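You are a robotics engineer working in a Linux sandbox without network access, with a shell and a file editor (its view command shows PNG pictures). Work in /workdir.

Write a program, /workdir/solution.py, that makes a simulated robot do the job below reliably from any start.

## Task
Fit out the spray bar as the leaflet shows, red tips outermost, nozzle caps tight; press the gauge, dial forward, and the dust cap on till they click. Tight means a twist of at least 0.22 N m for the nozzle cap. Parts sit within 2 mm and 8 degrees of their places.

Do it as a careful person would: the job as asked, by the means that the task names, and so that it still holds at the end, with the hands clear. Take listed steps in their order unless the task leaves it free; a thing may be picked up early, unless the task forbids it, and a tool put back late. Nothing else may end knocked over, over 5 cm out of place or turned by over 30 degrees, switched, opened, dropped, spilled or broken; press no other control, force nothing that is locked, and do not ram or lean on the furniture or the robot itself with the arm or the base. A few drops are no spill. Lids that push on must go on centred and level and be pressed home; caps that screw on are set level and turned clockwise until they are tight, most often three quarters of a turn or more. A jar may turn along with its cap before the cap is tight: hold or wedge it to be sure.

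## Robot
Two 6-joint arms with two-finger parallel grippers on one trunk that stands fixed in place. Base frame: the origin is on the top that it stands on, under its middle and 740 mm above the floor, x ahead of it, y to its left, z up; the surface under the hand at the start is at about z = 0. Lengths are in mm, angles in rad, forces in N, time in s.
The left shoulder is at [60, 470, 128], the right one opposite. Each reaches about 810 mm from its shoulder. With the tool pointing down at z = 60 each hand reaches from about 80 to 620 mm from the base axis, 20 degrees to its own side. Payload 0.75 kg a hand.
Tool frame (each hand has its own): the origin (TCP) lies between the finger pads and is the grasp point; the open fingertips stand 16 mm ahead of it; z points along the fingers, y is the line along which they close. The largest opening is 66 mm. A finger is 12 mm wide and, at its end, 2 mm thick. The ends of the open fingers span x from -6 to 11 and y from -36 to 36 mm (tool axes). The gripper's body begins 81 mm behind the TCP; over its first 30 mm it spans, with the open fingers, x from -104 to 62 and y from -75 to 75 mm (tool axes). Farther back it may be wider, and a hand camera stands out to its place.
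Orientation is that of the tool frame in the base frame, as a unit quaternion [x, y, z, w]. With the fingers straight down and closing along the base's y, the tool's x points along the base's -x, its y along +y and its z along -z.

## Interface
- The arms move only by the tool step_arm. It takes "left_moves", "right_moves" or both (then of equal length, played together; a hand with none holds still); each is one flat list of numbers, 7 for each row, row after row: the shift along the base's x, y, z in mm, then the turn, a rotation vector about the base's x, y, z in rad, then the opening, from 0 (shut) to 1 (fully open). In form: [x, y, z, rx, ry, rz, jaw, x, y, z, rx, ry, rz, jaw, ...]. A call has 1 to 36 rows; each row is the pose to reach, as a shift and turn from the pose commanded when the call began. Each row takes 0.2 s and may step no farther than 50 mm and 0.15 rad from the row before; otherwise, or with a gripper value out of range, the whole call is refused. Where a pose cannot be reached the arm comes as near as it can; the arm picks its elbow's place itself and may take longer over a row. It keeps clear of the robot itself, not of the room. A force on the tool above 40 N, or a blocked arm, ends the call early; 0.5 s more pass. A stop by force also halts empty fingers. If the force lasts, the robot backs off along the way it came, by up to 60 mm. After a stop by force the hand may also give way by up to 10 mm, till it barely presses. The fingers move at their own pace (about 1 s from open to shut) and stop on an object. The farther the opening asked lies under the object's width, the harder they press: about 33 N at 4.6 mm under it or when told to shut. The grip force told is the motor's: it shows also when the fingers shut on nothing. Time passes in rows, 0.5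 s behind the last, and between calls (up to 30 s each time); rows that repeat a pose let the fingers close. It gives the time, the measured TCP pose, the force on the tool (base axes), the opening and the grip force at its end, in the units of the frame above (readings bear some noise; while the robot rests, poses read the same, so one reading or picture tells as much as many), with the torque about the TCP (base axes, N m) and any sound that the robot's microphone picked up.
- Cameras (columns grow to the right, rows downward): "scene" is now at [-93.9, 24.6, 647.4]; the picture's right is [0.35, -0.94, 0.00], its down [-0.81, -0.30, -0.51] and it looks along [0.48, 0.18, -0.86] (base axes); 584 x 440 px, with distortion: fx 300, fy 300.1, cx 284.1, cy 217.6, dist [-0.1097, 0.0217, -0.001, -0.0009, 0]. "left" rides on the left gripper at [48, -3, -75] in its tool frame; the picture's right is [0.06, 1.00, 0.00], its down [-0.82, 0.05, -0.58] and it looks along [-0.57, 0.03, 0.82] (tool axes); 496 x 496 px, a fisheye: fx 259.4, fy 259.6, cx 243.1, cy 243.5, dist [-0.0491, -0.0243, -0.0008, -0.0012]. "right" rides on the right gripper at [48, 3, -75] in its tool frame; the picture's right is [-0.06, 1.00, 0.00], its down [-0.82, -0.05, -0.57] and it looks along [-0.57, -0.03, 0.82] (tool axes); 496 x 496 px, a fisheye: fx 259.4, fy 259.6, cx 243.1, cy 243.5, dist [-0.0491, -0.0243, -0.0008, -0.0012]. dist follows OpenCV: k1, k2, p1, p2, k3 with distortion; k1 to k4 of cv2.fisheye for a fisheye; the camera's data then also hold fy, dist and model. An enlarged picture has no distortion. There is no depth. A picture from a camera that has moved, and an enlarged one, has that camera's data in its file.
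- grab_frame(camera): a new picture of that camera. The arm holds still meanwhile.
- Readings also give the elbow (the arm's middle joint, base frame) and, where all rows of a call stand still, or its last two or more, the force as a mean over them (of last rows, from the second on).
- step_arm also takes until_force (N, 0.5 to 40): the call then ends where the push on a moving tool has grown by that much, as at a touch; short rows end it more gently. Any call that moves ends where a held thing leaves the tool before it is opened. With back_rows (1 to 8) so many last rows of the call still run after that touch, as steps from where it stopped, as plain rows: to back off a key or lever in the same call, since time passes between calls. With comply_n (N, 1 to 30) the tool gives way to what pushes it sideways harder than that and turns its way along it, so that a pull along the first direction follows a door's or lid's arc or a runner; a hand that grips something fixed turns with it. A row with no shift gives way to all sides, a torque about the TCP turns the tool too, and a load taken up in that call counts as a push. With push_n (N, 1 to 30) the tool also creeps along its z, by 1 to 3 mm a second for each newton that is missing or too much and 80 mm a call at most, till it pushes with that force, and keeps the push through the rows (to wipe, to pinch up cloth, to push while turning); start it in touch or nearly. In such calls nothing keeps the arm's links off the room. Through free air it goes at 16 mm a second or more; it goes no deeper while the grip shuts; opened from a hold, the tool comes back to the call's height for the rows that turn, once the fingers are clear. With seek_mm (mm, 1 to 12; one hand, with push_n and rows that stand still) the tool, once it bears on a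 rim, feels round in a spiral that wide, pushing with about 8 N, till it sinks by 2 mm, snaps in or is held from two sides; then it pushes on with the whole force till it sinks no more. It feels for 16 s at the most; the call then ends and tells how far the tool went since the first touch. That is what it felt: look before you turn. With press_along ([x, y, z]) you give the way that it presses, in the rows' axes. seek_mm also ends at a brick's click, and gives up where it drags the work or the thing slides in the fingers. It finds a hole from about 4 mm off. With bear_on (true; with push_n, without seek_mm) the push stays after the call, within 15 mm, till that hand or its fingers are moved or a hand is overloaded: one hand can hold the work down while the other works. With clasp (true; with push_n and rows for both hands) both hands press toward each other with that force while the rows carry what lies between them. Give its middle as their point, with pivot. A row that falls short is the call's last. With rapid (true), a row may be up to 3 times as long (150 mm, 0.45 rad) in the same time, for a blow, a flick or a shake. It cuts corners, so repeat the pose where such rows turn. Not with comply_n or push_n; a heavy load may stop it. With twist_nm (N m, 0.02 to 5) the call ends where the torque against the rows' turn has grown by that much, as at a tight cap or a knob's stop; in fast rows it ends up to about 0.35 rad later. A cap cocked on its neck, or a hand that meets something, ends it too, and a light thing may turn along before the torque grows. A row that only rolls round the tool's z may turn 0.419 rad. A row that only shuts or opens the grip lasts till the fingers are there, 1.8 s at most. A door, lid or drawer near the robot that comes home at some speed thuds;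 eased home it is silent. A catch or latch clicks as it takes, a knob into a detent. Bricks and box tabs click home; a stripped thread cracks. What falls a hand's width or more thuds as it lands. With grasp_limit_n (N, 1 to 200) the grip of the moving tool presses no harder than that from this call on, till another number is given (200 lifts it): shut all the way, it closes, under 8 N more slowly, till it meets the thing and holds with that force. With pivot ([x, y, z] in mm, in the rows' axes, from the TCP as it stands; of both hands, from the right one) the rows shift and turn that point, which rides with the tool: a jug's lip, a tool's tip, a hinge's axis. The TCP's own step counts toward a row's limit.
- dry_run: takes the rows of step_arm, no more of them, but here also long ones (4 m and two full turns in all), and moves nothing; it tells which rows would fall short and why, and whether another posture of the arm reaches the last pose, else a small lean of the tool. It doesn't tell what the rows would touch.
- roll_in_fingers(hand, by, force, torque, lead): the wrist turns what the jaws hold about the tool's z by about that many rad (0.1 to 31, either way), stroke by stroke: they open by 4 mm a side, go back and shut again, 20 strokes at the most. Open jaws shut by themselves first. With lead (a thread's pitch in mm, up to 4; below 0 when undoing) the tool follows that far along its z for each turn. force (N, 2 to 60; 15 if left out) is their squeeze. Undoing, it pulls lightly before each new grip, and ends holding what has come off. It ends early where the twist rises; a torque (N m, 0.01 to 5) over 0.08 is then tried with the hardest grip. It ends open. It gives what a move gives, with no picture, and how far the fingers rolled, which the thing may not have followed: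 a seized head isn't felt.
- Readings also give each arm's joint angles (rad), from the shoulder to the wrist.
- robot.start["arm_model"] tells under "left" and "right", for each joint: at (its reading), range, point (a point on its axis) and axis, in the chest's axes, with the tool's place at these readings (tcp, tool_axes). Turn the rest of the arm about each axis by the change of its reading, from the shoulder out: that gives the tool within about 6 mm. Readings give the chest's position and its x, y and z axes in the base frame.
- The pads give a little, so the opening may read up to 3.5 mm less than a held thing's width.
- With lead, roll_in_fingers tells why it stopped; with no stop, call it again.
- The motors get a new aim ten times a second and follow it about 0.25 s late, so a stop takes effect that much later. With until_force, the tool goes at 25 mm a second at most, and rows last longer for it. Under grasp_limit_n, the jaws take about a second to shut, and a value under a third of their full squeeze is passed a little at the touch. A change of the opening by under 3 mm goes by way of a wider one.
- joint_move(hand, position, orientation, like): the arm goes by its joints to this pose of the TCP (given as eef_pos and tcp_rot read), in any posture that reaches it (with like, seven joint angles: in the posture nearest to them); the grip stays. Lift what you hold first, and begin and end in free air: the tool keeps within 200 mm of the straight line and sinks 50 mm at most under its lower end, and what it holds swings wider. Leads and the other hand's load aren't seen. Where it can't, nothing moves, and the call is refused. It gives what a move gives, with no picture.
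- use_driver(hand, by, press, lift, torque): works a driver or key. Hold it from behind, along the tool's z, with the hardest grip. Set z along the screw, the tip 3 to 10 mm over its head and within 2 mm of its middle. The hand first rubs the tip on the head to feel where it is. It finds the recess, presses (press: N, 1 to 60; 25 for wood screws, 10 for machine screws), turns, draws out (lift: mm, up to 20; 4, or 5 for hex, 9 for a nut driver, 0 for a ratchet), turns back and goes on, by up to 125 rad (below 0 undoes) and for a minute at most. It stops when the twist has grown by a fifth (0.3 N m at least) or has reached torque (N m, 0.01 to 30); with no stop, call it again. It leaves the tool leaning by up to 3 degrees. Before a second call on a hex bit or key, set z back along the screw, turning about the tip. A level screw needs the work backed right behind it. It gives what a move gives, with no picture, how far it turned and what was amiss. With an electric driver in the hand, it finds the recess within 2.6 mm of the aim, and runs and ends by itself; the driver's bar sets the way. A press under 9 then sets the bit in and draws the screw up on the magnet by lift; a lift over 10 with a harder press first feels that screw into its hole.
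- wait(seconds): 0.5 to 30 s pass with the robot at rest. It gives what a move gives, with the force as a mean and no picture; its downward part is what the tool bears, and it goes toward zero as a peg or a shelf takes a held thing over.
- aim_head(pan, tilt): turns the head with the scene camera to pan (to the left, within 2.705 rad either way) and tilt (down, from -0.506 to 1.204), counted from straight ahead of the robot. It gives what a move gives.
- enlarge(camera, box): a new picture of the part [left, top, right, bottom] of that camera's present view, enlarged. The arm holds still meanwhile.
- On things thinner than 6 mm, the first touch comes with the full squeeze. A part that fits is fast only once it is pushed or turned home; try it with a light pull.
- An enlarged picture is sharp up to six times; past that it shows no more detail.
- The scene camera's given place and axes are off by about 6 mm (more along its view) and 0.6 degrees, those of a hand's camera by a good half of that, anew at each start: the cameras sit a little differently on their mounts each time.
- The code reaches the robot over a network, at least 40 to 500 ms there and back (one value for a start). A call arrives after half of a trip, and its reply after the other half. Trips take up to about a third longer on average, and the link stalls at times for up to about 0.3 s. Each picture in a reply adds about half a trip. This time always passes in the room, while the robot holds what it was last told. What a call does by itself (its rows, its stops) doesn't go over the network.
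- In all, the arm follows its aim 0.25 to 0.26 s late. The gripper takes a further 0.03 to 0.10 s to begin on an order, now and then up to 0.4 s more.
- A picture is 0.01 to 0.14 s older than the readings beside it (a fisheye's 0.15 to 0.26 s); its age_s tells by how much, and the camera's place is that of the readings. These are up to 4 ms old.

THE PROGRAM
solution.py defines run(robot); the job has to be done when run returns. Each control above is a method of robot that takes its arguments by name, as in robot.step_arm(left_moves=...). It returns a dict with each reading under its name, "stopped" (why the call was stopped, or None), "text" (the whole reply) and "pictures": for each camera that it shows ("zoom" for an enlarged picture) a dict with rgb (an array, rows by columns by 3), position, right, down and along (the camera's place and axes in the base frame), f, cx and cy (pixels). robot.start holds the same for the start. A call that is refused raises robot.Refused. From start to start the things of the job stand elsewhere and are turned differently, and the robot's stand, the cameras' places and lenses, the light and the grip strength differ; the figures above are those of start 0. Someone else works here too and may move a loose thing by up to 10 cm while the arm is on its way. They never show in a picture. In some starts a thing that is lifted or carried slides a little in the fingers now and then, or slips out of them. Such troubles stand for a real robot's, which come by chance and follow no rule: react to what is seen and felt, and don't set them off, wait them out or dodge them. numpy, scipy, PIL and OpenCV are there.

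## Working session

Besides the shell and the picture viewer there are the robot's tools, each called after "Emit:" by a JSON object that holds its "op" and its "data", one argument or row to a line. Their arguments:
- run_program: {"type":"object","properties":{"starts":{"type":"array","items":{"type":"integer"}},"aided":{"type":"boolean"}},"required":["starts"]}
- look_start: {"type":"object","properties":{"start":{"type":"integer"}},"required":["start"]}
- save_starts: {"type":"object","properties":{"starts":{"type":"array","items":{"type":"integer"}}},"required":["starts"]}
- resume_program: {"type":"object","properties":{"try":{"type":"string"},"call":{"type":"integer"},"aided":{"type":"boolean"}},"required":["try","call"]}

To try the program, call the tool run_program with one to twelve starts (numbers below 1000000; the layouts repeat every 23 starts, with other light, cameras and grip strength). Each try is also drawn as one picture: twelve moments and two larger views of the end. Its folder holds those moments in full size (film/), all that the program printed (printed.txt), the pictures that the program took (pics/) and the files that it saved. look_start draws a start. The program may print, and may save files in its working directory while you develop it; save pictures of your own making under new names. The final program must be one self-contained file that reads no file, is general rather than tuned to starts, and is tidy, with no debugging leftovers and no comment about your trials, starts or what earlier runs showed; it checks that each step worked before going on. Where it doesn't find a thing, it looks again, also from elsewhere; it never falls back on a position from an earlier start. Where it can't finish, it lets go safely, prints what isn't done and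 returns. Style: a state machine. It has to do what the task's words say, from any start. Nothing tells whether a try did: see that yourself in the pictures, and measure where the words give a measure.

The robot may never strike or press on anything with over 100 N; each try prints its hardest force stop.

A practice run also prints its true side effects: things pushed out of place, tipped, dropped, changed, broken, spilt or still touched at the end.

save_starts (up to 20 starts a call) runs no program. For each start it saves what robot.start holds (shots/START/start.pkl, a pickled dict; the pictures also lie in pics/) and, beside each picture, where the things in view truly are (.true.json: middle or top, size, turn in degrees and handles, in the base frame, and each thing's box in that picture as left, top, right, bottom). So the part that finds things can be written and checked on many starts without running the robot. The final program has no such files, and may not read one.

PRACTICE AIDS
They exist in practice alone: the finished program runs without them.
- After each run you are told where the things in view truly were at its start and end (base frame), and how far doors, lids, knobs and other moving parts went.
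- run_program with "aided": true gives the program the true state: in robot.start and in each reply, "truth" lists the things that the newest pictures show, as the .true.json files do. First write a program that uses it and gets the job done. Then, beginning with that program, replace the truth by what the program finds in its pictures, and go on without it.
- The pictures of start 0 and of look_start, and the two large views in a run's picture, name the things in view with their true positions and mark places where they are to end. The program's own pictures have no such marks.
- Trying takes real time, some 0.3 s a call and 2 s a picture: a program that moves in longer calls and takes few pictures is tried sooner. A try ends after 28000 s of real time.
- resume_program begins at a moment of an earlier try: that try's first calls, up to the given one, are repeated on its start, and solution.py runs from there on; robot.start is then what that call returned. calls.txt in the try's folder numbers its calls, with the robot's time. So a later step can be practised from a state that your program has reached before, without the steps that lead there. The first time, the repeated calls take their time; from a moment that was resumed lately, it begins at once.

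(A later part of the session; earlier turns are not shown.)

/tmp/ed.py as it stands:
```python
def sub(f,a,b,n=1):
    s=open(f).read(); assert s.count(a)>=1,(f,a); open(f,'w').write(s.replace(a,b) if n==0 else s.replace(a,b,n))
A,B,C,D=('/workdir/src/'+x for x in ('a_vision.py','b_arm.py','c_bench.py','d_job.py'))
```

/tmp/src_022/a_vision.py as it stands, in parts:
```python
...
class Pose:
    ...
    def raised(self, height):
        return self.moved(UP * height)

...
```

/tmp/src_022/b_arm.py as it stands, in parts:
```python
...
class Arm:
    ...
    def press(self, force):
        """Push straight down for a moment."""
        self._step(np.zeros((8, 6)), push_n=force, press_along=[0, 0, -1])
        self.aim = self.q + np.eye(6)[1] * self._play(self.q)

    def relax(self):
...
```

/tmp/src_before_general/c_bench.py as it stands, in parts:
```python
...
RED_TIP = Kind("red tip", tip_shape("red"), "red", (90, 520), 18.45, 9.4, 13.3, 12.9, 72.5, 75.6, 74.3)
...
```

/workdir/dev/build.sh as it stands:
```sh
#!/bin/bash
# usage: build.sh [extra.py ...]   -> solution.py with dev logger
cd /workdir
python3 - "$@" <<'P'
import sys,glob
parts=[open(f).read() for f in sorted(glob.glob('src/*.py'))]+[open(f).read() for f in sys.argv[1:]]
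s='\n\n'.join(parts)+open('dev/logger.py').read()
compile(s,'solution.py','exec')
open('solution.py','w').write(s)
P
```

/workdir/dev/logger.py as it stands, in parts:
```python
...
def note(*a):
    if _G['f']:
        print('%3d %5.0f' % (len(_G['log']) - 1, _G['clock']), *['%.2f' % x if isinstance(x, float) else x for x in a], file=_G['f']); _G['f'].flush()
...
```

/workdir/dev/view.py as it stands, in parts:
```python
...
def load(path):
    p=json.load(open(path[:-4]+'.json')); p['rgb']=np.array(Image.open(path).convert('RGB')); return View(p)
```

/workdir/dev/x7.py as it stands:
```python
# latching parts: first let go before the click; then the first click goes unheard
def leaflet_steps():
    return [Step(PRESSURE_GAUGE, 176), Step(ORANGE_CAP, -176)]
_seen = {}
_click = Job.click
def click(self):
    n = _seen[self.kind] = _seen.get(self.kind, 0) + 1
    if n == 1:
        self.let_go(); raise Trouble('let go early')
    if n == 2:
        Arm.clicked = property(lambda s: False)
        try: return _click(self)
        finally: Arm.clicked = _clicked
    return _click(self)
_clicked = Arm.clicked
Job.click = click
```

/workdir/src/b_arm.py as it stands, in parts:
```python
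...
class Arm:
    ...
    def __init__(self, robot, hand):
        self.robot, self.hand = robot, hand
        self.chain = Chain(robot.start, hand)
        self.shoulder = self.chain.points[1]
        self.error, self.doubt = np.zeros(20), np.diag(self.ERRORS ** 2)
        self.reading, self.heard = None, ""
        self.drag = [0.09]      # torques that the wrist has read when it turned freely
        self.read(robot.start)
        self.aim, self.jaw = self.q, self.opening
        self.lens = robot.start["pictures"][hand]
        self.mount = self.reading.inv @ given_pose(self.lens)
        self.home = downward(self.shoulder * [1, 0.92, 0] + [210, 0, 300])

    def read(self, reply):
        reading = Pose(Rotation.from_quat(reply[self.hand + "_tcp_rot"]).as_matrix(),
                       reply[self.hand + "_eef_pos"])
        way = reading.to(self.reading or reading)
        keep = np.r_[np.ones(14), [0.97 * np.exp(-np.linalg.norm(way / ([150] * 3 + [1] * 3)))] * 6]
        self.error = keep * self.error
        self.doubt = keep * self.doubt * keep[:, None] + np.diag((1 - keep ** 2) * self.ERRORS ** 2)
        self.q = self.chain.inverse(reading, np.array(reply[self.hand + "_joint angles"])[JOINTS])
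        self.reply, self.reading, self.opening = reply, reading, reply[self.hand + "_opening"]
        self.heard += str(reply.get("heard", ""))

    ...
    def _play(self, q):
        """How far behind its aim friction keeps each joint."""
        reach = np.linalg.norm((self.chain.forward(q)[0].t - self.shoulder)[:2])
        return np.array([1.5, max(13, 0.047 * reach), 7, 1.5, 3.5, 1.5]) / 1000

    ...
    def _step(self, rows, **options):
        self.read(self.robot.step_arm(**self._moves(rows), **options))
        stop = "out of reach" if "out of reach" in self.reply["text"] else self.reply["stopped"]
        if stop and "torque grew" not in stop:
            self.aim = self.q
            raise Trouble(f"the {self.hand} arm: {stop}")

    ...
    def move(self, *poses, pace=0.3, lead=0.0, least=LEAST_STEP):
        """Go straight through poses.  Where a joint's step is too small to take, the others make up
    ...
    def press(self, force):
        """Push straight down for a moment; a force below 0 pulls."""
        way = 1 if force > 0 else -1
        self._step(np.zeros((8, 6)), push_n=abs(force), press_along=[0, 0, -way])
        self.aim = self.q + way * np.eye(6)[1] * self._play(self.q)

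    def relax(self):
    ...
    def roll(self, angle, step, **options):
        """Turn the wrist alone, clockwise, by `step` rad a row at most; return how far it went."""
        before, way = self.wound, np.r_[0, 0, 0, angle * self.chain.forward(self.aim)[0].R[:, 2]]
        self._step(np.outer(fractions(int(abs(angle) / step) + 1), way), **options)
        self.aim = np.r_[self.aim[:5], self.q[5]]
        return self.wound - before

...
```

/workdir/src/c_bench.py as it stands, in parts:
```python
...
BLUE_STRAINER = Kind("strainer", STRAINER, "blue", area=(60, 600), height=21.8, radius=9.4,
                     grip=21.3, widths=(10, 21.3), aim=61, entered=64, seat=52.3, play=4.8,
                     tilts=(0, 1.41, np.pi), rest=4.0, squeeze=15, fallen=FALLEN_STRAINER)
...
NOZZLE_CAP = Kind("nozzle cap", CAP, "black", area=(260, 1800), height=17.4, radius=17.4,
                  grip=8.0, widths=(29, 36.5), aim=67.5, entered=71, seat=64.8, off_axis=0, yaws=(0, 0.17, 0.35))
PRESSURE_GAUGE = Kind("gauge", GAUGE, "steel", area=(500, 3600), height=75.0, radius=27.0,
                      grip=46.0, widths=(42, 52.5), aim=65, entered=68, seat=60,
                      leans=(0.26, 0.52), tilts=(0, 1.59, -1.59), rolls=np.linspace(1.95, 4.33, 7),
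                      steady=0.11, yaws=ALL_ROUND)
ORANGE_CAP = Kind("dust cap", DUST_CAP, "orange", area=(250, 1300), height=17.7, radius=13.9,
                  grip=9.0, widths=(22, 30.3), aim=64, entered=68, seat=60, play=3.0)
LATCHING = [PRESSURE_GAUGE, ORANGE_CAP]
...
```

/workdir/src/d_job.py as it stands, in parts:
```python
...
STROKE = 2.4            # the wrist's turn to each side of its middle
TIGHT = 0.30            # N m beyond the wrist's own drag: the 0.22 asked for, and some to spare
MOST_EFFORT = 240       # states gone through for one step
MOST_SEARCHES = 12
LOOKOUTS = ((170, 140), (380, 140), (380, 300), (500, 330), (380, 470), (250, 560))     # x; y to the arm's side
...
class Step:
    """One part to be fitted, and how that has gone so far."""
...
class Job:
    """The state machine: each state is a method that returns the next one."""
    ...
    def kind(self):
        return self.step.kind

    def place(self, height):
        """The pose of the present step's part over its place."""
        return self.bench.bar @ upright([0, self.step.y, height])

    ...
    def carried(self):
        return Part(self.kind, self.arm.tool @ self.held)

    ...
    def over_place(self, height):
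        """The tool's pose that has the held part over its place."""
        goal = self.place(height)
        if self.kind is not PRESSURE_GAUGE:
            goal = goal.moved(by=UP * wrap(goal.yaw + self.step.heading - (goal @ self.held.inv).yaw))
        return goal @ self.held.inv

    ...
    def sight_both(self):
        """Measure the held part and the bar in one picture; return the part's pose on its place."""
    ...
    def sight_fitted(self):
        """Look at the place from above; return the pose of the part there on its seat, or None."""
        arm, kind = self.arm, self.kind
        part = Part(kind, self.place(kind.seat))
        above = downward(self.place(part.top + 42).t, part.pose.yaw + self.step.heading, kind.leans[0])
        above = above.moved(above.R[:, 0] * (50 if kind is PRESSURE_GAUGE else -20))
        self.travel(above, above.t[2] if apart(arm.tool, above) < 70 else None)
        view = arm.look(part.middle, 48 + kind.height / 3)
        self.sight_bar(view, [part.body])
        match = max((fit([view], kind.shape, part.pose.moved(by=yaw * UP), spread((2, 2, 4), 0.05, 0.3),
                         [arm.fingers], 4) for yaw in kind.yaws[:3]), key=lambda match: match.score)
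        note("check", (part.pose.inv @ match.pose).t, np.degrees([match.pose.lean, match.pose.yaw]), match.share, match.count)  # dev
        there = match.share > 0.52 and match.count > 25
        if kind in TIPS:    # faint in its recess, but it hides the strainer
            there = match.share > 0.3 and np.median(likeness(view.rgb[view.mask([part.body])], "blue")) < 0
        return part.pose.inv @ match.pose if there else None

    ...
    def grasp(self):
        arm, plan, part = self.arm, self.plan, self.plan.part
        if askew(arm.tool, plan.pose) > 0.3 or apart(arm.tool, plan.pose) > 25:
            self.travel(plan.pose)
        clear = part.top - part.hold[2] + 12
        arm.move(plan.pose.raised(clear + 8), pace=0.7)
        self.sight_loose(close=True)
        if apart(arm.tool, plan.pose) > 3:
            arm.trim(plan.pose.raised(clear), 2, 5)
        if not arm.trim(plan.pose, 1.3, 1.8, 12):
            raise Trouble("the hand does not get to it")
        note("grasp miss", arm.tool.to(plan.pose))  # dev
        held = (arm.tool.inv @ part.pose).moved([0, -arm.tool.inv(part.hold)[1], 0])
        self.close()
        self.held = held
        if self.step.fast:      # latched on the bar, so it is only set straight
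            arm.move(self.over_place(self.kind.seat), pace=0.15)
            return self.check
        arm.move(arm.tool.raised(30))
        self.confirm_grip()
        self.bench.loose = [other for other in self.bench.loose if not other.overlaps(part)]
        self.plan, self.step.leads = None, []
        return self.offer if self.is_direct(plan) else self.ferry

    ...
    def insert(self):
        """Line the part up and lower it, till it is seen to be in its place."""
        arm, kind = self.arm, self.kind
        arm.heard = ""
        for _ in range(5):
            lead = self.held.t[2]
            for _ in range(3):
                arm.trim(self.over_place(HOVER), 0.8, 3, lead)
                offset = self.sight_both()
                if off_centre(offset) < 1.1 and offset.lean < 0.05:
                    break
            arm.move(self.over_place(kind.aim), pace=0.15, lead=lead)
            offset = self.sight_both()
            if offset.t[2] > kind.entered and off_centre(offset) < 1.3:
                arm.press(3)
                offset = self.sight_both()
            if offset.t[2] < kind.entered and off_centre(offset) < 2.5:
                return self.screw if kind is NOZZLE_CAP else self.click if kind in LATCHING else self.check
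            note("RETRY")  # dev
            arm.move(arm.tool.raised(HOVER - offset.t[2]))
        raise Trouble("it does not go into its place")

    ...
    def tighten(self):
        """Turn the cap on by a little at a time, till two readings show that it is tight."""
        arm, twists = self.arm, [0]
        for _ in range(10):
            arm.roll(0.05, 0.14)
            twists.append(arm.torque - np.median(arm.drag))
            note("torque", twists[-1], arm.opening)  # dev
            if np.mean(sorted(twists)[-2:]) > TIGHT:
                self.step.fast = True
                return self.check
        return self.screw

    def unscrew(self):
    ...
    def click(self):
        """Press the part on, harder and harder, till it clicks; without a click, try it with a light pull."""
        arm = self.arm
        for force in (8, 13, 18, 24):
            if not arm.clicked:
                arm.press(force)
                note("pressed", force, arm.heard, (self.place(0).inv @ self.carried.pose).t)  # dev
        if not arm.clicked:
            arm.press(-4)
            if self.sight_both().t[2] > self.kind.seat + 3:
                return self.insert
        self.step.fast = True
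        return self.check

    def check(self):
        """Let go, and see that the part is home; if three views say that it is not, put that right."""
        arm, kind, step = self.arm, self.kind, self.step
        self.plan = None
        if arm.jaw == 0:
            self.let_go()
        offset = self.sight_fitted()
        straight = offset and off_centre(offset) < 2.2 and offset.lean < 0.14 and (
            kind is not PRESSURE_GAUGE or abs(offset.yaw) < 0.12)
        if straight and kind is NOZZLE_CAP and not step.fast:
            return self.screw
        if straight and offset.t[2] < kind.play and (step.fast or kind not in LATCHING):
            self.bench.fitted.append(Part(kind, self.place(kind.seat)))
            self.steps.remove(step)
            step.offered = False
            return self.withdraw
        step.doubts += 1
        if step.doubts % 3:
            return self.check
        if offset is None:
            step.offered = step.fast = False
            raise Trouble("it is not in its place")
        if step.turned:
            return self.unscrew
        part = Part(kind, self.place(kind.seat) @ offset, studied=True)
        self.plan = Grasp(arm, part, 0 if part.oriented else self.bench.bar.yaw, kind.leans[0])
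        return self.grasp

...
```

```bash
cd /workdir && python3 - <<'P'
exec(open('/tmp/ed.py').read())
sub(D,'''        """Press the part on, harder and harder, till it clicks; without a click, try it with a light pull."""''',
      '''        """Press the part on, harder and harder, till it clicks.  A click between two calls is not heard;
        then it has to be seen on its seat under the hardest push."""''')
sub(D,'''        if not arm.clicked:
            arm.press(-4)
            if self.sight_both().t[2] > self.kind.seat + 3:
                return self.insert
        self.step.fast = True
''','''        if not arm.clicked and self.sight_both().t[2] > self.kind.seat + 2:
            return self.insert
        self.step.fast = True
''')
sub(B,'''        """Push straight down for a moment; a force below 0 pulls."""
        way = 1 if force > 0 else -1
        self._step(np.zeros((8, 6)), push_n=abs(force), press_along=[0, 0, -way])
        self.aim = self.q + way * np.eye(6)[1] * self._play(self.q)
''','''        """Push straight down for a moment."""
        self._step(np.zeros((8, 6)), push_n=force, press_along=[0, 0, -1])
        self.aim = self.q + np.eye(6)[1] * self._play(self.q)
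''')
P
diff <(sed -n '/def press/,/def relax/p' /tmp/src_022/b_arm.py) <(sed -n '/def press/,/def relax/p' src/b_arm.py); dev/build.sh dev/x7.py; grep -h "pressed\|offset \[" runs/024_start12/dev.txt runs/024_start2/dev.txt | tail -40 | cut -c1-100 | grep -A1 "pressed 24"; grep -B8 -A6 "not seen in the fingers" runs/024_start2/dev.txt | cut -c1-140
```

```text
174   299 pressed 24 snap [-0.01  0.18 59.31]
176   302 offset [-0.93 -0.5  62.81] [ 0.42  1.23 -1.36]
--
 64    82 pressed 24 snap [ 4.5  -0.58 44.72]
 82   106 offset [ -1.23  -1.31 110.78] [-0.66  0.06 -0.1 ]
--
171   221 pressed 24 snap [ 0.29  0.83 57.32]
173   223 offset [-0.79 -0.53 62.17] [ 0.02 -0.27  0.7 ]
 60    73 bar [ 0.67 -0.35 -0.13] [ 0.13  0.23 -0.21] 0.81 92
 60    73 offset [-0.55 -0.6  65.04] [ 0.11 -0.38 -0.18]
 60    73 STATE click gauge
 61    76 pressed 8 snap [-0.56 -0.44 60.26]
 62    78 pressed 13 snap [-0.56 -0.44 60.17]
 63    80 pressed 18 snap [-0.11 -0.44 59.78]
 64    82 pressed 24 snap [ 4.5  -0.58 44.72]
 66    85 held [12.64 -1.5  52.4 ] [-0.37  9.96  0.55] 0.58 29
 66    85 TROUBLE it is not seen in the fingers
 66    85 STATE recover gauge
 70    90 STATE check gauge
 72    92 bar [-0.18  0.57  0.14] [ 0.28 -0.26  0.15] 0.75 150
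 72    92 check [-0.64 -0.05  1.52] [ 0.31 -1.93] 0.83 95
 72    92 STATE check gauge
 74    96 bar [ 0.03 -0.53  0.37] [0.05 0.17 0.13] 0.68 150
```

```bash
cd /workdir && sed -i 's/for force in (8, 13, 18, 24):/for force in (8, 13, 18):/' src/d_job.py && dev/build.sh dev/x7.py && sed -n '/def click/,/def check/p' src/d_job.py
```

```text
    def click(self):
        """Press the part on, harder and harder, till it clicks.  A click between two calls is not heard;
        then it has to be seen on its seat under the hardest push."""
        arm = self.arm
        for force in (8, 13, 18):
            if not arm.clicked:
                arm.press(force)
                note("pressed", force, arm.heard, (self.place(0).inv @ self.carried.pose).t)  # dev
        if not arm.clicked and self.sight_both().t[2] > self.kind.seat + 2:
            return self.insert
        self.step.fast = True
        return self.check

    def check(self):
```

Emit:
{"op": "run_program", "data": {
  "starts": [2,12],
  "aided": true
}}

```text
start 2: the program ran to its end; ended at 191 s after 151 calls; force stops 0; side effects: none; picture: runs/025_start2/film.png
truly, at the start (base frame, mm): blue strainer middle [187.0, 381.0, 16.0], turned -118.0 degrees; blue strainer middle [163.0, 337.0, 16.0], turned -118.0 degrees; blue strainer middle [139.0, 293.0, 16.0], turned -118.0 degrees; blue strainer middle [115.0, 249.0, 16.0], turned -118.0 degrees; red cone tip middle [122.0, 166.0, 10.0], turned -98.0 degrees; yellow cone tip middle [216.0, -36.0, 10.0], turned -61.0 degrees; yellow cone tip middle [280.0, -90.0, 10.0], turned -68.0 degrees; red cone tip middle [173.0, 56.0, 10.0], turned -114.0 degrees; nozzle cap middle [106.0, -175.0, 9.0], turned -55.0 degrees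; nozzle cap middle [134.0, -42.0, 9.0], turned -54.0 degrees; nozzle cap middle [451.0, -50.0, 9.0], turned -122.0 degrees; nozzle cap middle [384.0, -238.0, 9.0], turned -116.0 degrees; pressure gauge middle [286.0, 449.0, 38.0], turned -100.0 degrees; orange dust cap middle [216.0, 509.0, 9.0], turned -124.0 degrees; leaflet middle [489.0, 373.0, 133.0], turned -102.0 degrees; strainer rack middle [151.0, 315.0, 7.0], turned -118.0 degrees
truly, at the end (base frame, mm): blue strainer middle [187.0, 381.0, 16.0], turned -118.0 degrees; blue strainer middle [163.0, 337.0, 16.0], turned -118.0 degrees; blue strainer middle [139.0, 293.0, 16.0], turned -118.0 degrees; blue strainer middle [115.0, 249.0, 16.0], turned -118.0 degrees; red cone tip middle [122.0, 166.0, 10.0], turned -98.0 degrees; yellow cone tip middle [216.0, -36.0, 10.0], turned -61.0 degrees; yellow cone tip middle [280.0, -90.0, 10.0], turned -68.0 degrees; red cone tip middle [173.0, 56.0, 10.0], turned -114.0 degrees; nozzle cap middle [106.0, -175.0, 9.0], turned -55.0 degrees; nozzle cap middle [134.0, -42.0, 9.0], turned -54.0 degrees; nozzle cap middle [451.0, -50.0, 9.0], turned -122.0 degrees; nozzle cap middle [384.0, -238.0, 9.0], turned -116.0 degrees; pressure gauge middle [300.0, 326.0, 98.0], turned -90.0 degrees; orange dust cap middle [300.0, -26.0, 69.0], turned 179.0 degrees; leaflet middle [489.0, 373.0, 133.0], turned -102.0 degrees; strainer rack middle [151.0, 315.0, 7.0], turned -118.0 degrees
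gauge: let go early
dust cap: let go early

start 12: the program ran to its end; ended at 273 s after 157 calls; force stops 0; side effects: none; picture: runs/025_start12/film.png
truly, at the start (base frame, mm): blue strainer middle [146.0, 280.0, 16.0], turned -92.0 degrees; blue strainer middle [144.0, 230.0, 16.0], turned -92.0 degrees; blue strainer middle [143.0, 180.0, 16.0], turned -92.0 degrees; blue strainer middle [141.0, 130.0, 16.0], turned -92.0 degrees; red cone tip middle [253.0, 160.0, 10.0], turned -90.0 degrees; yellow cone tip middle [133.0, -50.0, 10.0], turned -112.0 degrees; yellow cone tip middle [107.0, 38.0, 10.0], turned -67.0 degrees; red cone tip middle [248.0, 10.0, 10.0], turned -118.0 degrees; nozzle cap middle [87.0, -154.0, 9.0], turned -83.0 degrees; nozzle cap middle [347.0, -6.0, 9.0], turned -65.0 degrees; nozzle cap middle [418.0, -123.0, 9.0], turned -66.0 degrees; nozzle cap middle [352.0, -96.0, 9.0], turned -69.0 degrees; pressure gauge middle [294.0, 425.0, 38.0], turned -92.0 degrees; orange dust cap middle [135.0, 346.0, 9.0], turned -65.0 degrees; leaflet middle [495.0, 330.0, 133.0], turned -105.0 degrees; strainer rack middle [143.0, 205.0, 7.0], turned -92.0 degrees
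truly, at the end (base frame, mm): blue strainer middle [146.0, 280.0, 16.0], turned -92.0 degrees; blue strainer middle [144.0, 230.0, 16.0], turned -92.0 degrees; blue strainer middle [143.0, 180.0, 16.0], turned -92.0 degrees; blue strainer middle [141.0, 130.0, 16.0], turned -92.0 degrees; red cone tip middle [253.0, 160.0, 10.0], turned -90.0 degrees; yellow cone tip middle [133.0, -50.0, 10.0], turned -112.0 degrees; yellow cone tip middle [107.0, 38.0, 10.0], turned -67.0 degrees; red cone tip middle [248.0, 10.0, 10.0], turned -118.0 degrees; nozzle cap middle [87.0, -154.0, 9.0], turned -83.0 degrees; nozzle cap middle [347.0, -6.0, 9.0], turned -65.0 degrees; nozzle cap middle [418.0, -123.0, 9.0], turned -66.0 degrees; nozzle cap middle [352.0, -96.0, 9.0], turned -69.0 degrees; pressure gauge middle [300.0, 326.0, 98.0], turned -90.0 degrees; orange dust cap middle [300.0, -26.0, 69.0], turned -144.0 degrees; leaflet middle [495.0, 330.0, 133.0], turned -105.0 degrees; strainer rack middle [143.0, 205.0, 7.0], turned -92.0 degrees
gauge: let go early
dust cap: let go early
```

```bash
cd /workdir && python3 - <<'P'
exec(open('/tmp/ed.py').read())
sub(B,'''        self.heard += str(reply.get("heard", ""))''','''        self.heard = str(reply.get("heard") or self.heard)''')
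sub(B,'''        self.reading, self.heard = None, ""
''','''        self.reading = None
        self.heard = ""         # the latest sound
''')
sub(D,'''        arm, kind = self.arm, self.kind
        arm.heard = ""
        for _ in range(5):''','''        arm, kind = self.arm, self.kind
        for _ in range(5):''')
sub(D,'''            arm.move(self.over_place(kind.aim), pace=0.15, lead=lead)''','''            arm.heard = ""
            arm.move(self.over_place(kind.aim), pace=0.15, lead=lead)''')
sub(D,'''            if not arm.clicked:
                arm.press(force)
                note("pressed", force, arm.heard, (self.place(0).inv @ self.carried.pose).t)  # dev
''','''            arm.press(force)
            note("pressed", force, arm.heard, (self.place(0).inv @ self.carried.pose).t)  # dev
            if arm.clicked:
                break
''')
sub(D,'''        if self.step.fast:      # latched on the bar, so it is only set straight
            arm.move(self.over_place(self.kind.seat), pace=0.15)
            return self.check''','''        if self.step.fast:      # latched on the bar, so it is only set straight
            arm.move(self.over_place(self.kind.seat), pace=0.15)
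            return self.click''')
sub(D,'''        if straight and offset.t[2] < kind.play and (step.fast or kind not in LATCHING):
''','''        unlatched = kind in LATCHING and (not step.fast or "pop" in arm.heard)
        if straight and offset.t[2] < kind.play and not unlatched:
''')
P
cat > dev/x8.py <<'P'
# a tight cap is taken for badly seated once; a latched gauge / dust cap for askew once
def leaflet_steps():
    return [Step(BLUE_STRAINER, -108), Step(RED_TIP, -108), Step(NOZZLE_CAP, -108), Step(PRESSURE_GAUGE, 176), Step(ORANGE_CAP, -176)]
_seen = {}
_sf = Job.sight_fitted
def sight_fitted(self):
    o = _sf(self)
    n = _seen[self.kind] = _seen.get(self.kind, 0) + 1
    if o and n <= 3 and self.kind is NOZZLE_CAP: o = o.raised(4)
    if o and n <= 3 and self.kind in LATCHING: o = o.raised(3.2)
    return o
Job.sight_fitted = sight_fitted
P
dev/build.sh dev/x8.py; grep -n "step.fast" src/d_job.py; python3 - <<'P'
import pickle,glob,collections
c=collections.Counter()
for f in glob.glob('/workdir/runs/022*/log.pkl')+glob.glob('/workdir/runs/023*/log.pkl')+glob.glob('/workdir/runs/02[01]*/log.pkl'):
    for n,kw,r in pickle.load(open(f,'rb')):
        if isinstance(r,dict) and r.get('heard'): c[n,repr(r['heard'])]+=1
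print(c)
P
```

```text
412:        if self.step.fast:      # latched on the bar, so it is only set straight
489:                self.step.fast = True
500:        step.turned, step.fast = 0, False
514:        self.step.fast = True
526:        if straight and kind is NOZZLE_CAP and not step.fast:
528:        unlatched = kind in LATCHING and (not step.fast or "pop" in arm.heard)
538:            step.offered = step.fast = False
Counter({('step_arm', "'snap'"): 21, ('step_arm', "'thud'"): 11, ('step_arm', "'pop'"): 5})
```

Emit:
{"op": "run_program", "data": {
  "starts": [4,10],
  "aided": true
}}

```text
start 4: the program ran to its end; ended at 609 s after 366 calls; force stops 0; side effects: none; picture: runs/026_start4/film.png
truly, at the start (base frame, mm): blue strainer middle [48.0, 268.0, 16.0], turned -70.0 degrees; blue strainer middle [65.0, 221.0, 16.0], turned -70.0 degrees; blue strainer middle [82.0, 174.0, 16.0], turned -70.0 degrees; blue strainer middle [99.0, 127.0, 16.0], turned -70.0 degrees; red cone tip middle [224.0, 126.0, 10.0], turned -81.0 degrees; yellow cone tip middle [129.0, 10.0, 10.0], turned -127.0 degrees; yellow cone tip middle [278.0, -85.0, 10.0], turned -96.0 degrees; red cone tip middle [111.0, 64.0, 10.0], turned -65.0 degrees; nozzle cap middle [74.0, -33.0, 9.0], turned -88.0 degrees; nozzle cap middle [271.0, -8.0, 9.0], turned -103.0 degrees; nozzle cap middle [405.0, -108.0, 9.0], turned -105.0 degrees; nozzle cap middle [262.0, -248.0, 9.0], turned -77.0 degrees; pressure gauge middle [305.0, 414.0, 38.0], turned -87.0 degrees; orange dust cap middle [162.0, 342.0, 9.0], turned -111.0 degrees; leaflet middle [524.0, 476.0, 133.0], turned -108.0 degrees; strainer rack middle [74.0, 197.0, 7.0], turned -70.0 degrees
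truly, at the end (base frame, mm): blue strainer middle [48.0, 268.0, 16.0], turned -70.0 degrees; blue strainer middle [82.0, 174.0, 16.0], turned -70.0 degrees; blue strainer middle [99.0, 127.0, 16.0], turned -70.0 degrees; red cone tip middle [301.0, 42.0, 83.0], turned -46.0 degrees; yellow cone tip middle [129.0, 10.0, 10.0], turned -127.0 degrees; yellow cone tip middle [278.0, -85.0, 10.0], turned -96.0 degrees; red cone tip middle [111.0, 64.0, 10.0], turned -65.0 degrees; nozzle cap middle [74.0, -33.0, 9.0], turned -88.0 degrees; nozzle cap middle [271.0, -8.0, 9.0], turned -103.0 degrees; nozzle cap middle [487.0, -89.0, 9.0], turned -106.0 degrees; nozzle cap middle [300.0, 42.0, 74.0], turned 78.0 degrees; pressure gauge middle [300.0, 326.0, 98.0], turned -90.0 degrees; orange dust cap middle [300.0, -26.0, 69.0], turned 159.0 degrees; leaflet middle [524.0, 476.0, 133.0], turned -108.0 degrees; strainer rack middle [74.0, 197.0, 7.0], turned -70.0 degrees
nozzle cap: it is not where it seemed to be

start 10: the program ran to its end; ended at 586 s after 374 calls; force stops 0; side effects: none; picture: runs/026_start10/film.png
truly, at the start (base frame, mm): blue strainer middle [175.0, 259.0, 16.0], turned -109.0 degrees; blue strainer middle [158.0, 212.0, 16.0], turned -109.0 degrees; blue strainer middle [142.0, 165.0, 16.0], turned -109.0 degrees; blue strainer middle [125.0, 118.0, 16.0], turned -109.0 degrees; red cone tip middle [251.0, 152.0, 10.0], turned -76.0 degrees; yellow cone tip middle [101.0, 11.0, 10.0], turned -111.0 degrees; yellow cone tip middle [305.0, -157.0, 10.0], turned -88.0 degrees; red cone tip middle [177.0, -16.0, 10.0], turned -52.0 degrees; nozzle cap middle [194.0, -183.0, 9.0], turned -64.0 degrees; nozzle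 cap middle [258.0, -121.0, 9.0], turned -63.0 degrees; nozzle cap middle [435.0, -167.0, 9.0], turned -122.0 degrees; nozzle cap middle [302.0, -222.0, 9.0], turned -83.0 degrees; pressure gauge middle [268.0, 474.0, 38.0], turned -105.0 degrees; orange dust cap middle [322.0, 456.0, 9.0], turned -63.0 degrees; leaflet middle [519.0, 373.0, 133.0], turned -101.0 degrees; strainer rack middle [150.0, 188.0, 7.0], turned -109.0 degrees
truly, at the end (base frame, mm): blue strainer middle [175.0, 259.0, 16.0], turned -110.0 degrees; blue strainer middle [158.0, 212.0, 16.0], turned -110.0 degrees; blue strainer middle [300.0, 41.0, 63.0], turned -33.0 degrees; blue strainer middle [124.0, 118.0, 16.0], turned -110.0 degrees; red cone tip middle [251.0, 152.0, 10.0], turned -76.0 degrees; yellow cone tip middle [101.0, 11.0, 10.0], turned -111.0 degrees; yellow cone tip middle [305.0, -157.0, 10.0], turned -88.0 degrees; red cone tip middle [300.0, 42.0, 83.0], turned 7.0 degrees; nozzle cap middle [194.0, -183.0, 9.0], turned -64.0 degrees; nozzle cap middle [258.0, -121.0, 9.0], turned -63.0 degrees; nozzle cap middle [435.0, -167.0, 9.0], turned -122.0 degrees; nozzle cap middle [300.0, 42.0, 74.0], turned 175.0 degrees; pressure gauge middle [300.0, 326.0, 98.0], turned -90.0 degrees; orange dust cap middle [300.0, -26.0, 69.0], turned 163.0 degrees; leaflet middle [519.0, 373.0, 133.0], turned -101.0 degrees; strainer rack middle [149.0, 189.0, 7.0], turned -110.0 degrees
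```

```bash
cd /workdir && grep "stroke\|torque\|check \|STATE unscrew\|pressed\|TROUBLE" runs/026_start10/dev.txt | cut -c1-110 | grep -v "STATE check"
```

```text
 42    51 check [-0.17 -0.59  0.92] [0.72 3.03] 0.82 50
 71    87 check [-0.87  0.37  1.34] [ 0.66 -1.85] 0.64 28
125   166 stroke 4.77 0.07 34.20 [-0.89 -0.06 73.2 ]
132   184 stroke 9.55 0.09 32.70 [-1.61  0.22 71.4 ]
139   201 stroke 14.32 0.08 34.00 [ 0.7  -0.4  72.87]
146   219 stroke 19.06 0.13 32.90 [-0.05 -0.24 73.08]
153   228 STOPPED stopped in row 3 (left hand): the torque grew by the amount asked; the commanded pose is now
153   228 stroke 19.25 -0.26 34.40 [-0.2  -0.68 76.14]
154   228 torque 0.26 34.40
155   229 torque 0.32 34.40
156   230 torque 0.27 34.40
157   231 torque 0.28 34.40
162   237 check [ 0.86  0.34 -0.72] [ 2.25 -4.51] 0.87 99
164   240 check [0.25 0.05 0.23] [ 0.45 -5.6 ] 0.77 82
166   243 check [0.05 0.02 0.24] [ 0.97 -5.37] 0.92 107
166   243 STATE unscrew nozzle cap
177   263 STATE unscrew nozzle cap
184   279 STATE unscrew nozzle cap
192   295 STATE unscrew nozzle cap
199   310 STATE unscrew nozzle cap
210   327 check [-0.02 -0.02  4.52] [ 0.72 10.32] 0.87 104
221   347 stroke 4.78 0.08 32.70 [ 1.46 -0.63 75.84]
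228   364 stroke 9.53 0.10 34.20 [ 0.53 -0.47 73.07]
235   381 stroke 14.29 0.09 32.70 [ 0.98 -0.52 73.21]
242   398 stroke 19.04 0.07 33.80 [-0.14 -0.3  72.63]
249   415 STOPPED stopped in row 34 (left hand): the torque grew by the amount asked; the commanded pose is no
249   415 stroke 23.44 -0.25 32.90 [ 0.5  -0.16 71.47]
250   416 torque 0.24 32.90
251   417 torque 0.24 32.90
252   418 torque 0.26 32.90
253   419 torque 0.35 32.90
259   429 check [ 0.04 -0.11  0.36] [0.37 9.8 ] 0.76 86
278   458 pressed 8 snap [-0.47  0.21 60.98]
283   464 check [-0.18  0.04 -0.22] [ 0.11 -0.28] 0.81 94
285   466 check [-0.12 -0.29 -0.22] [ 0.33 -0.39] 0.77 86
287   469 check [-0.11  0.09 -0.22] [ 0.37 -0.08] 0.81 90
294   480 pressed 8 snap [ 0.23 -0.69 59.47]
299   486 check [-0.08  0.02 -0.35] [ 0.11 -0.32] 0.79 90
350   552 pressed 8 snap [-0.37 -0.02 59.78]
355   558 check [-0.81 -0.02  0.85] [0.58 1.26] 0.97 68
357   560 check [-0.51 -0.1   0.71] [0.1  0.74] 1.00 68
359   564 check [-0.25  0.09 -0.05] [ 0.29 -1.45] 0.97 64
368   576 pressed 8 snap [ 0.37  0.55 60.41]
373   582 check [-0.73  0.06  0.92] [0.13 2.07] 1.00 70
```

```bash
cd /workdir && cat > dev/an40.py <<'P'
# cap tightening: torque readings, wrist angle, true cap yaw before and after the last stroke
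import pickle,sys,re,numpy as np
from scipy.spatial.transform import Rotation as R
for d in sys.argv[1:]:
    L=pickle.load(open(d+'/log.pkl','rb')); T=open(d+'/dev.txt').read().splitlines()
    groups=[];cur=None
    for l in T:
        w=l.split()
        if len(w)>3 and w[2]=='stroke': last=(int(w[0]),float(w[3]))
        if len(w)>3 and w[2]=='torque':
            if cur is None or cur[0]!=last: cur=(last,[]); groups.append(cur)
            cur[1].append((int(w[0]),float(w[3]),float(w[4])))
    for (c,turned),ts in groups:
        hand='left' if 'left_moves' in L[c][1] else 'right'
        J=lambda i:L[i][2][hand+'_joint angles'][6]*(1 if hand=='left' else -1)
        def rot(i): return R.from_quat(L[i][2][hand+'_tcp_rot'])
        pos=np.array(L[c][2][hand+'_eef_pos'])
        def yaw(rng):
            for i in rng:
                if L[i][0]=='enlarge':
                    for t in L[i][2].get('truth',[]):
                        if t['name']=='nozzle cap' and np.hypot(*(np.array(t['centre'])-pos)[:2])<25 and t['centre'][2]>60: return t.get('yaw',t.get('turn'))
                    return None
        y0=yaw(range(c,0,-1)); y1=yaw(range(ts[-1][0],len(L)))
        wrist=abs(J(ts[-1][0])-J(c-1))
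        slip=None if y0 is None or y1 is None else (np.degrees(wrist)-(y0-y1)+180)%360-180
        print(d[5:],hand[0],'grip %.0f'%L[c][2][hand+'_grip_force'],'open %.1f'%ts[0][2],'tw',[t[1] for t in ts],'dJ',[round(abs(J(t[0])-J(t[0]-1)),3) for t in ts],'slip',None if slip is None else round(slip),'end',y1)
P
python3 dev/an40.py runs/022_start* runs/026_start* | cut -c1-200
```

```text
022_start24 l grip 33 open 33.8 tw [0.25, 0.41] dJ [0.002, 0.038] slip 5 end 3.0
022_start24 l grip 32 open 32.7 tw [0.2, 0.14, 0.21, 0.23, 0.33, 0.43] dJ [0.009, 0.054, 0.049, 0.043, 0.051, 0.042] slip 15 end 22.0
022_start24 l grip 33 open 32.7 tw [0.2, 0.33, 0.36] dJ [0.004, 0.04, 0.056] slip 8 end -14.0
022_start24 l grip 33 open 32.9 tw [0.1, 0.23, 0.28, 0.35] dJ [0.015, 0.044, 0.051, 0.043] slip 7 end -85.0
022_start26 l grip 33 open 34.0 tw [0.24, 0.32, 0.31] dJ [0.0, 0.04, 0.053] slip 7 end -29.0
022_start26 l grip 33 open 32.7 tw [0.2, 0.28, 0.34] dJ [0.007, 0.052, 0.038] slip 6 end -7.0
022_start26 l grip 33 open 32.3 tw [0.15, 0.27, 0.26, 0.32, 0.36] dJ [0.011, 0.042, 0.049, 0.043, 0.051] slip 7 end -21.0
022_start26 l grip 33 open 33.4 tw [0.15, -0.02, 0.22, 0.27, 0.28, 0.29, 0.36] dJ [0.007, 0.055, 0.046, 0.04, 0.051, 0.048, 0.044] slip 13 end -124.0
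022_start31 l grip 20 open 32.7 tw [0.18, 0.24, 0.18, 0.35, 0.4] dJ [0.012, 0.042, 0.052, 0.044, 0.049] slip 26 end -60.0
022_start31 l grip 20 open 32.7 tw [0.23, 0.45] dJ [0.002, 0.039] slip 2 end 32.0
022_start31 l grip 20 open 32.7 tw [0.23, 0.23, 0.33, 0.35] dJ [0.007, 0.048, 0.048, 0.047] slip 14 end 13.0
022_start31 l grip 20 open 34.0 tw [0.29, 0.32] dJ [0.007, 0.047] slip 0 end -72.0
022_start32 l grip 32 open 32.4 tw [0.3, 0.4] dJ [0.003, 0.045] slip 5 end -46.0
022_start32 l grip 31 open 32.4 tw [0.19, 0.21, 0.28, 0.34] dJ [0.014, 0.049, 0.051, 0.045] slip 10 end 23.0
022_start32 l grip 31 open 32.4 tw [0.29, 0.34] dJ [0.007, 0.042] slip 5 end -10.0
022_start32 l grip 31 open 32.4 tw [0.18, 0.29, 0.33] dJ [0.005, 0.045, 0.046] slip 7 end 18.0
022_start37 l grip 33 open 32.5 tw [0.22, 0.25, 0.31, 0.41] dJ [0.01, 0.052, 0.044, 0.038] slip 12 end -54.0
022_start37 l grip 33 open 33.7 tw [0.26, 0.35] dJ [0.001, 0.047] slip 5 end 20.0
022_start37 l grip 33 open 34.0 tw [0.21, 0.29, 0.25, 0.08, 0.12, 0.2, 0.34] dJ [0.001, 0.048, 0.051, 0.063, 0.054, 0.04, 0.042] slip 17 end 55.0
022_start37 l grip 33 open 32.7 tw [0.2, 0.3, 0.34] dJ [0.011, 0.042, 0.049] slip 7 end -12.0
022_start39 l grip 23 open 34.1 tw [0.27, 0.42] dJ [0.014, 0.038] slip 1 end 0.0
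022_start39 l grip 23 open 34.1 tw [0.24, 0.29, 0.43] dJ [0.012, 0.044, 0.038] slip 2 end 42.0
022_start39 l grip 23 open 32.8 tw [0.26, 0.38] dJ [0.01, 0.044] slip 2 end -2.0
022_start39 l grip 23 open 32.8 tw [0.24, 0.32, 0.36] dJ [0.007, 0.042, 0.045] slip 8 end 62.0
026_start10 l grip 25 open 34.4 tw [0.26, 0.32, 0.27, 0.28] dJ [0.0, 0.047, 0.047, 0.056] slip 5 end 9.0
026_start10 l grip 25 open 32.9 tw [0.24, 0.24, 0.26, 0.35] dJ [0.009, 0.041, 0.048, 0.05] slip 4 end 175.0
026_start4 l grip 33 open 32.6 tw [0.25, 0.27, 0.36] dJ [0.0, 0.049, 0.045] slip 7 end 26.0
026_start4 l grip 34 open 32.6 tw [0.19, 0.26, 0.3, 0.37] dJ [0.004, 0.047, 0.045, 0.051] slip 2 end 78.0
```

```bash
cd /workdir && cat > dev/an41.py <<'P'
# true total turn of each cap on its thread against the top torque readings
import pickle,sys,numpy as np
rows=[]
for d in sys.argv[1:]:
    L=pickle.load(open(d+'/log.pkl','rb')); T=[l.split() for l in open(d+'/dev.txt').read().splitlines()]
    first=None;tw=[];turned=0
    for w in T:
        if len(w)<4: continue
        if w[2]=='stroke':
            if first is None: first=int(w[0])
            turned=float(w[3])
        if w[2]=='torque': tw.append(float(w[3]))
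        if w[2]=='check' and tw and first:
            c=int(w[0]); hand='left' if 'left_moves' in L[first][1] else 'right'; pos=np.array(L[first][2][hand+'_eef_pos'])
            def yaw(i):
                for t in L[i][2].get('truth',[]):
                    if t['name']=='nozzle cap' and np.hypot(*(np.array(t['centre'])-pos)[:2])<25 and t['centre'][2]>60: return t.get('yaw',t.get('turn')),t['centre'][2]
            i=max(i for i in range(first) if L[i][0]=='enlarge'); a,b=yaw(i),yaw(c)
            if a and b:
                tot=a[0]-b[0]; tot+=360*round((np.degrees(turned)-tot)/360)
                rows.append((tot,np.mean(sorted(tw)[-2:]),max(tw))); print(d[5:],a,b,tot,'%.2f %.2f'%rows[-1][1:], '%.0f'%np.degrees(turned))
            first=None;tw=[]
P
python3 dev/an41.py runs/022_start* | cut -c1-200
```

```text
022_start24 (22.0, 78.0) (3.0, 74.0) 1099.0 0.33 0.41 1100
022_start24 (39.0, 78.0) (22.0, 74.0) 1097.0 0.38 0.43 1095
022_start24 (3.0, 78.0) (-14.0, 74.0) 1097.0 0.34 0.36 1099
022_start24 (-70.0, 78.0) (-85.0, 74.0) 1095.0 0.32 0.35 1093
022_start26 (-12.0, 78.0) (-29.0, 74.0) 1097.0 0.32 0.32 1097
022_start26 (10.0, 78.0) (-7.0, 74.0) 1097.0 0.31 0.34 1089
022_start26 (-2.0, 78.0) (-21.0, 74.0) 1099.0 0.34 0.36 1099
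022_start26 (-107.0, 78.0) (-124.0, 74.0) 1097.0 0.32 0.36 1092
022_start31 (-44.0, 78.0) (-60.0, 74.0) 1096.0 0.38 0.40 1106
022_start31 (49.0, 78.0) (32.0, 74.0) 1097.0 0.34 0.45 1094
022_start31 (30.0, 78.0) (13.0, 74.0) 1097.0 0.34 0.35 1104
022_start31 (-57.0, 78.0) (-72.0, 74.0) 1095.0 0.30 0.32 1098
022_start32 (-31.0, 78.0) (-46.0, 74.0) 1095.0 0.35 0.40 1095
022_start32 (38.0, 78.0) (23.0, 74.0) 1095.0 0.31 0.34 1096
022_start32 (3.0, 78.0) (-10.0, 74.0) 1093.0 0.32 0.34 1093
022_start32 (34.0, 79.0) (18.0, 74.0) 1096.0 0.31 0.33 1102
022_start37 (-36.0, 78.0) (-54.0, 74.0) 1098.0 0.36 0.41 1101
022_start37 (34.0, 78.0) (20.0, 74.0) 1094.0 0.30 0.35 1093
022_start37 (70.0, 78.0) (55.0, 74.0) 1095.0 0.32 0.34 1089
022_start37 (3.0, 78.0) (-12.0, 74.0) 1095.0 0.32 0.34 1095
022_start39 (15.0, 78.0) (0.0, 74.0) 1095.0 0.34 0.42 1099
022_start39 (57.0, 78.0) (42.0, 74.0) 1095.0 0.36 0.43 1090
022_start39 (12.0, 78.0) (-2.0, 74.0) 1094.0 0.32 0.38 1089
022_start39 (78.0, 78.0) (62.0, 74.0) 1096.0 0.34 0.36 1095
```

```bash
cd /workdir && python3 - <<'P'
exec(open('/tmp/ed.py').read())
sub(D,'''TIGHT = 0.30            # N m beyond the wrist's own drag: the 0.22 asked for, and some to spare
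''','''TIGHT = 0.30            # N m beyond the wrist's own drag: the 0.22 asked for, and some to spare
AMPLY_TIGHT = 0.40      # what is aimed for, as far as the grip holds
''')
sub(D,'''        """Turn the cap on by a little at a time, till two readings show that it is tight."""
        arm, twists = self.arm, [0]
        for _ in range(10):
            arm.roll(0.05, 0.14)
            twists.append(arm.torque - np.median(arm.drag))
            note("torque", twists[-1], arm.opening)  # dev
            if np.mean(sorted(twists)[-2:]) > TIGHT:
                self.step.fast = True
                return self.check
        return self.screw
''','''        """Turn the cap on by a little at a time, by one rib at most; two readings have to show it tight."""
        arm, twists = self.arm, [0]
        for _ in range(11):
            arm.roll(0.05, 0.14)
            twists.append(arm.torque - np.median(arm.drag))
            note("torque", twists[-1], arm.opening)  # dev
            twist = np.mean(sorted(twists)[-2:])
            if twist > AMPLY_TIGHT:
                break
        self.step.fast = twist > TIGHT
        return self.check if self.step.fast else self.screw
''')
P
dev/build.sh
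```

```text
(no output)
```

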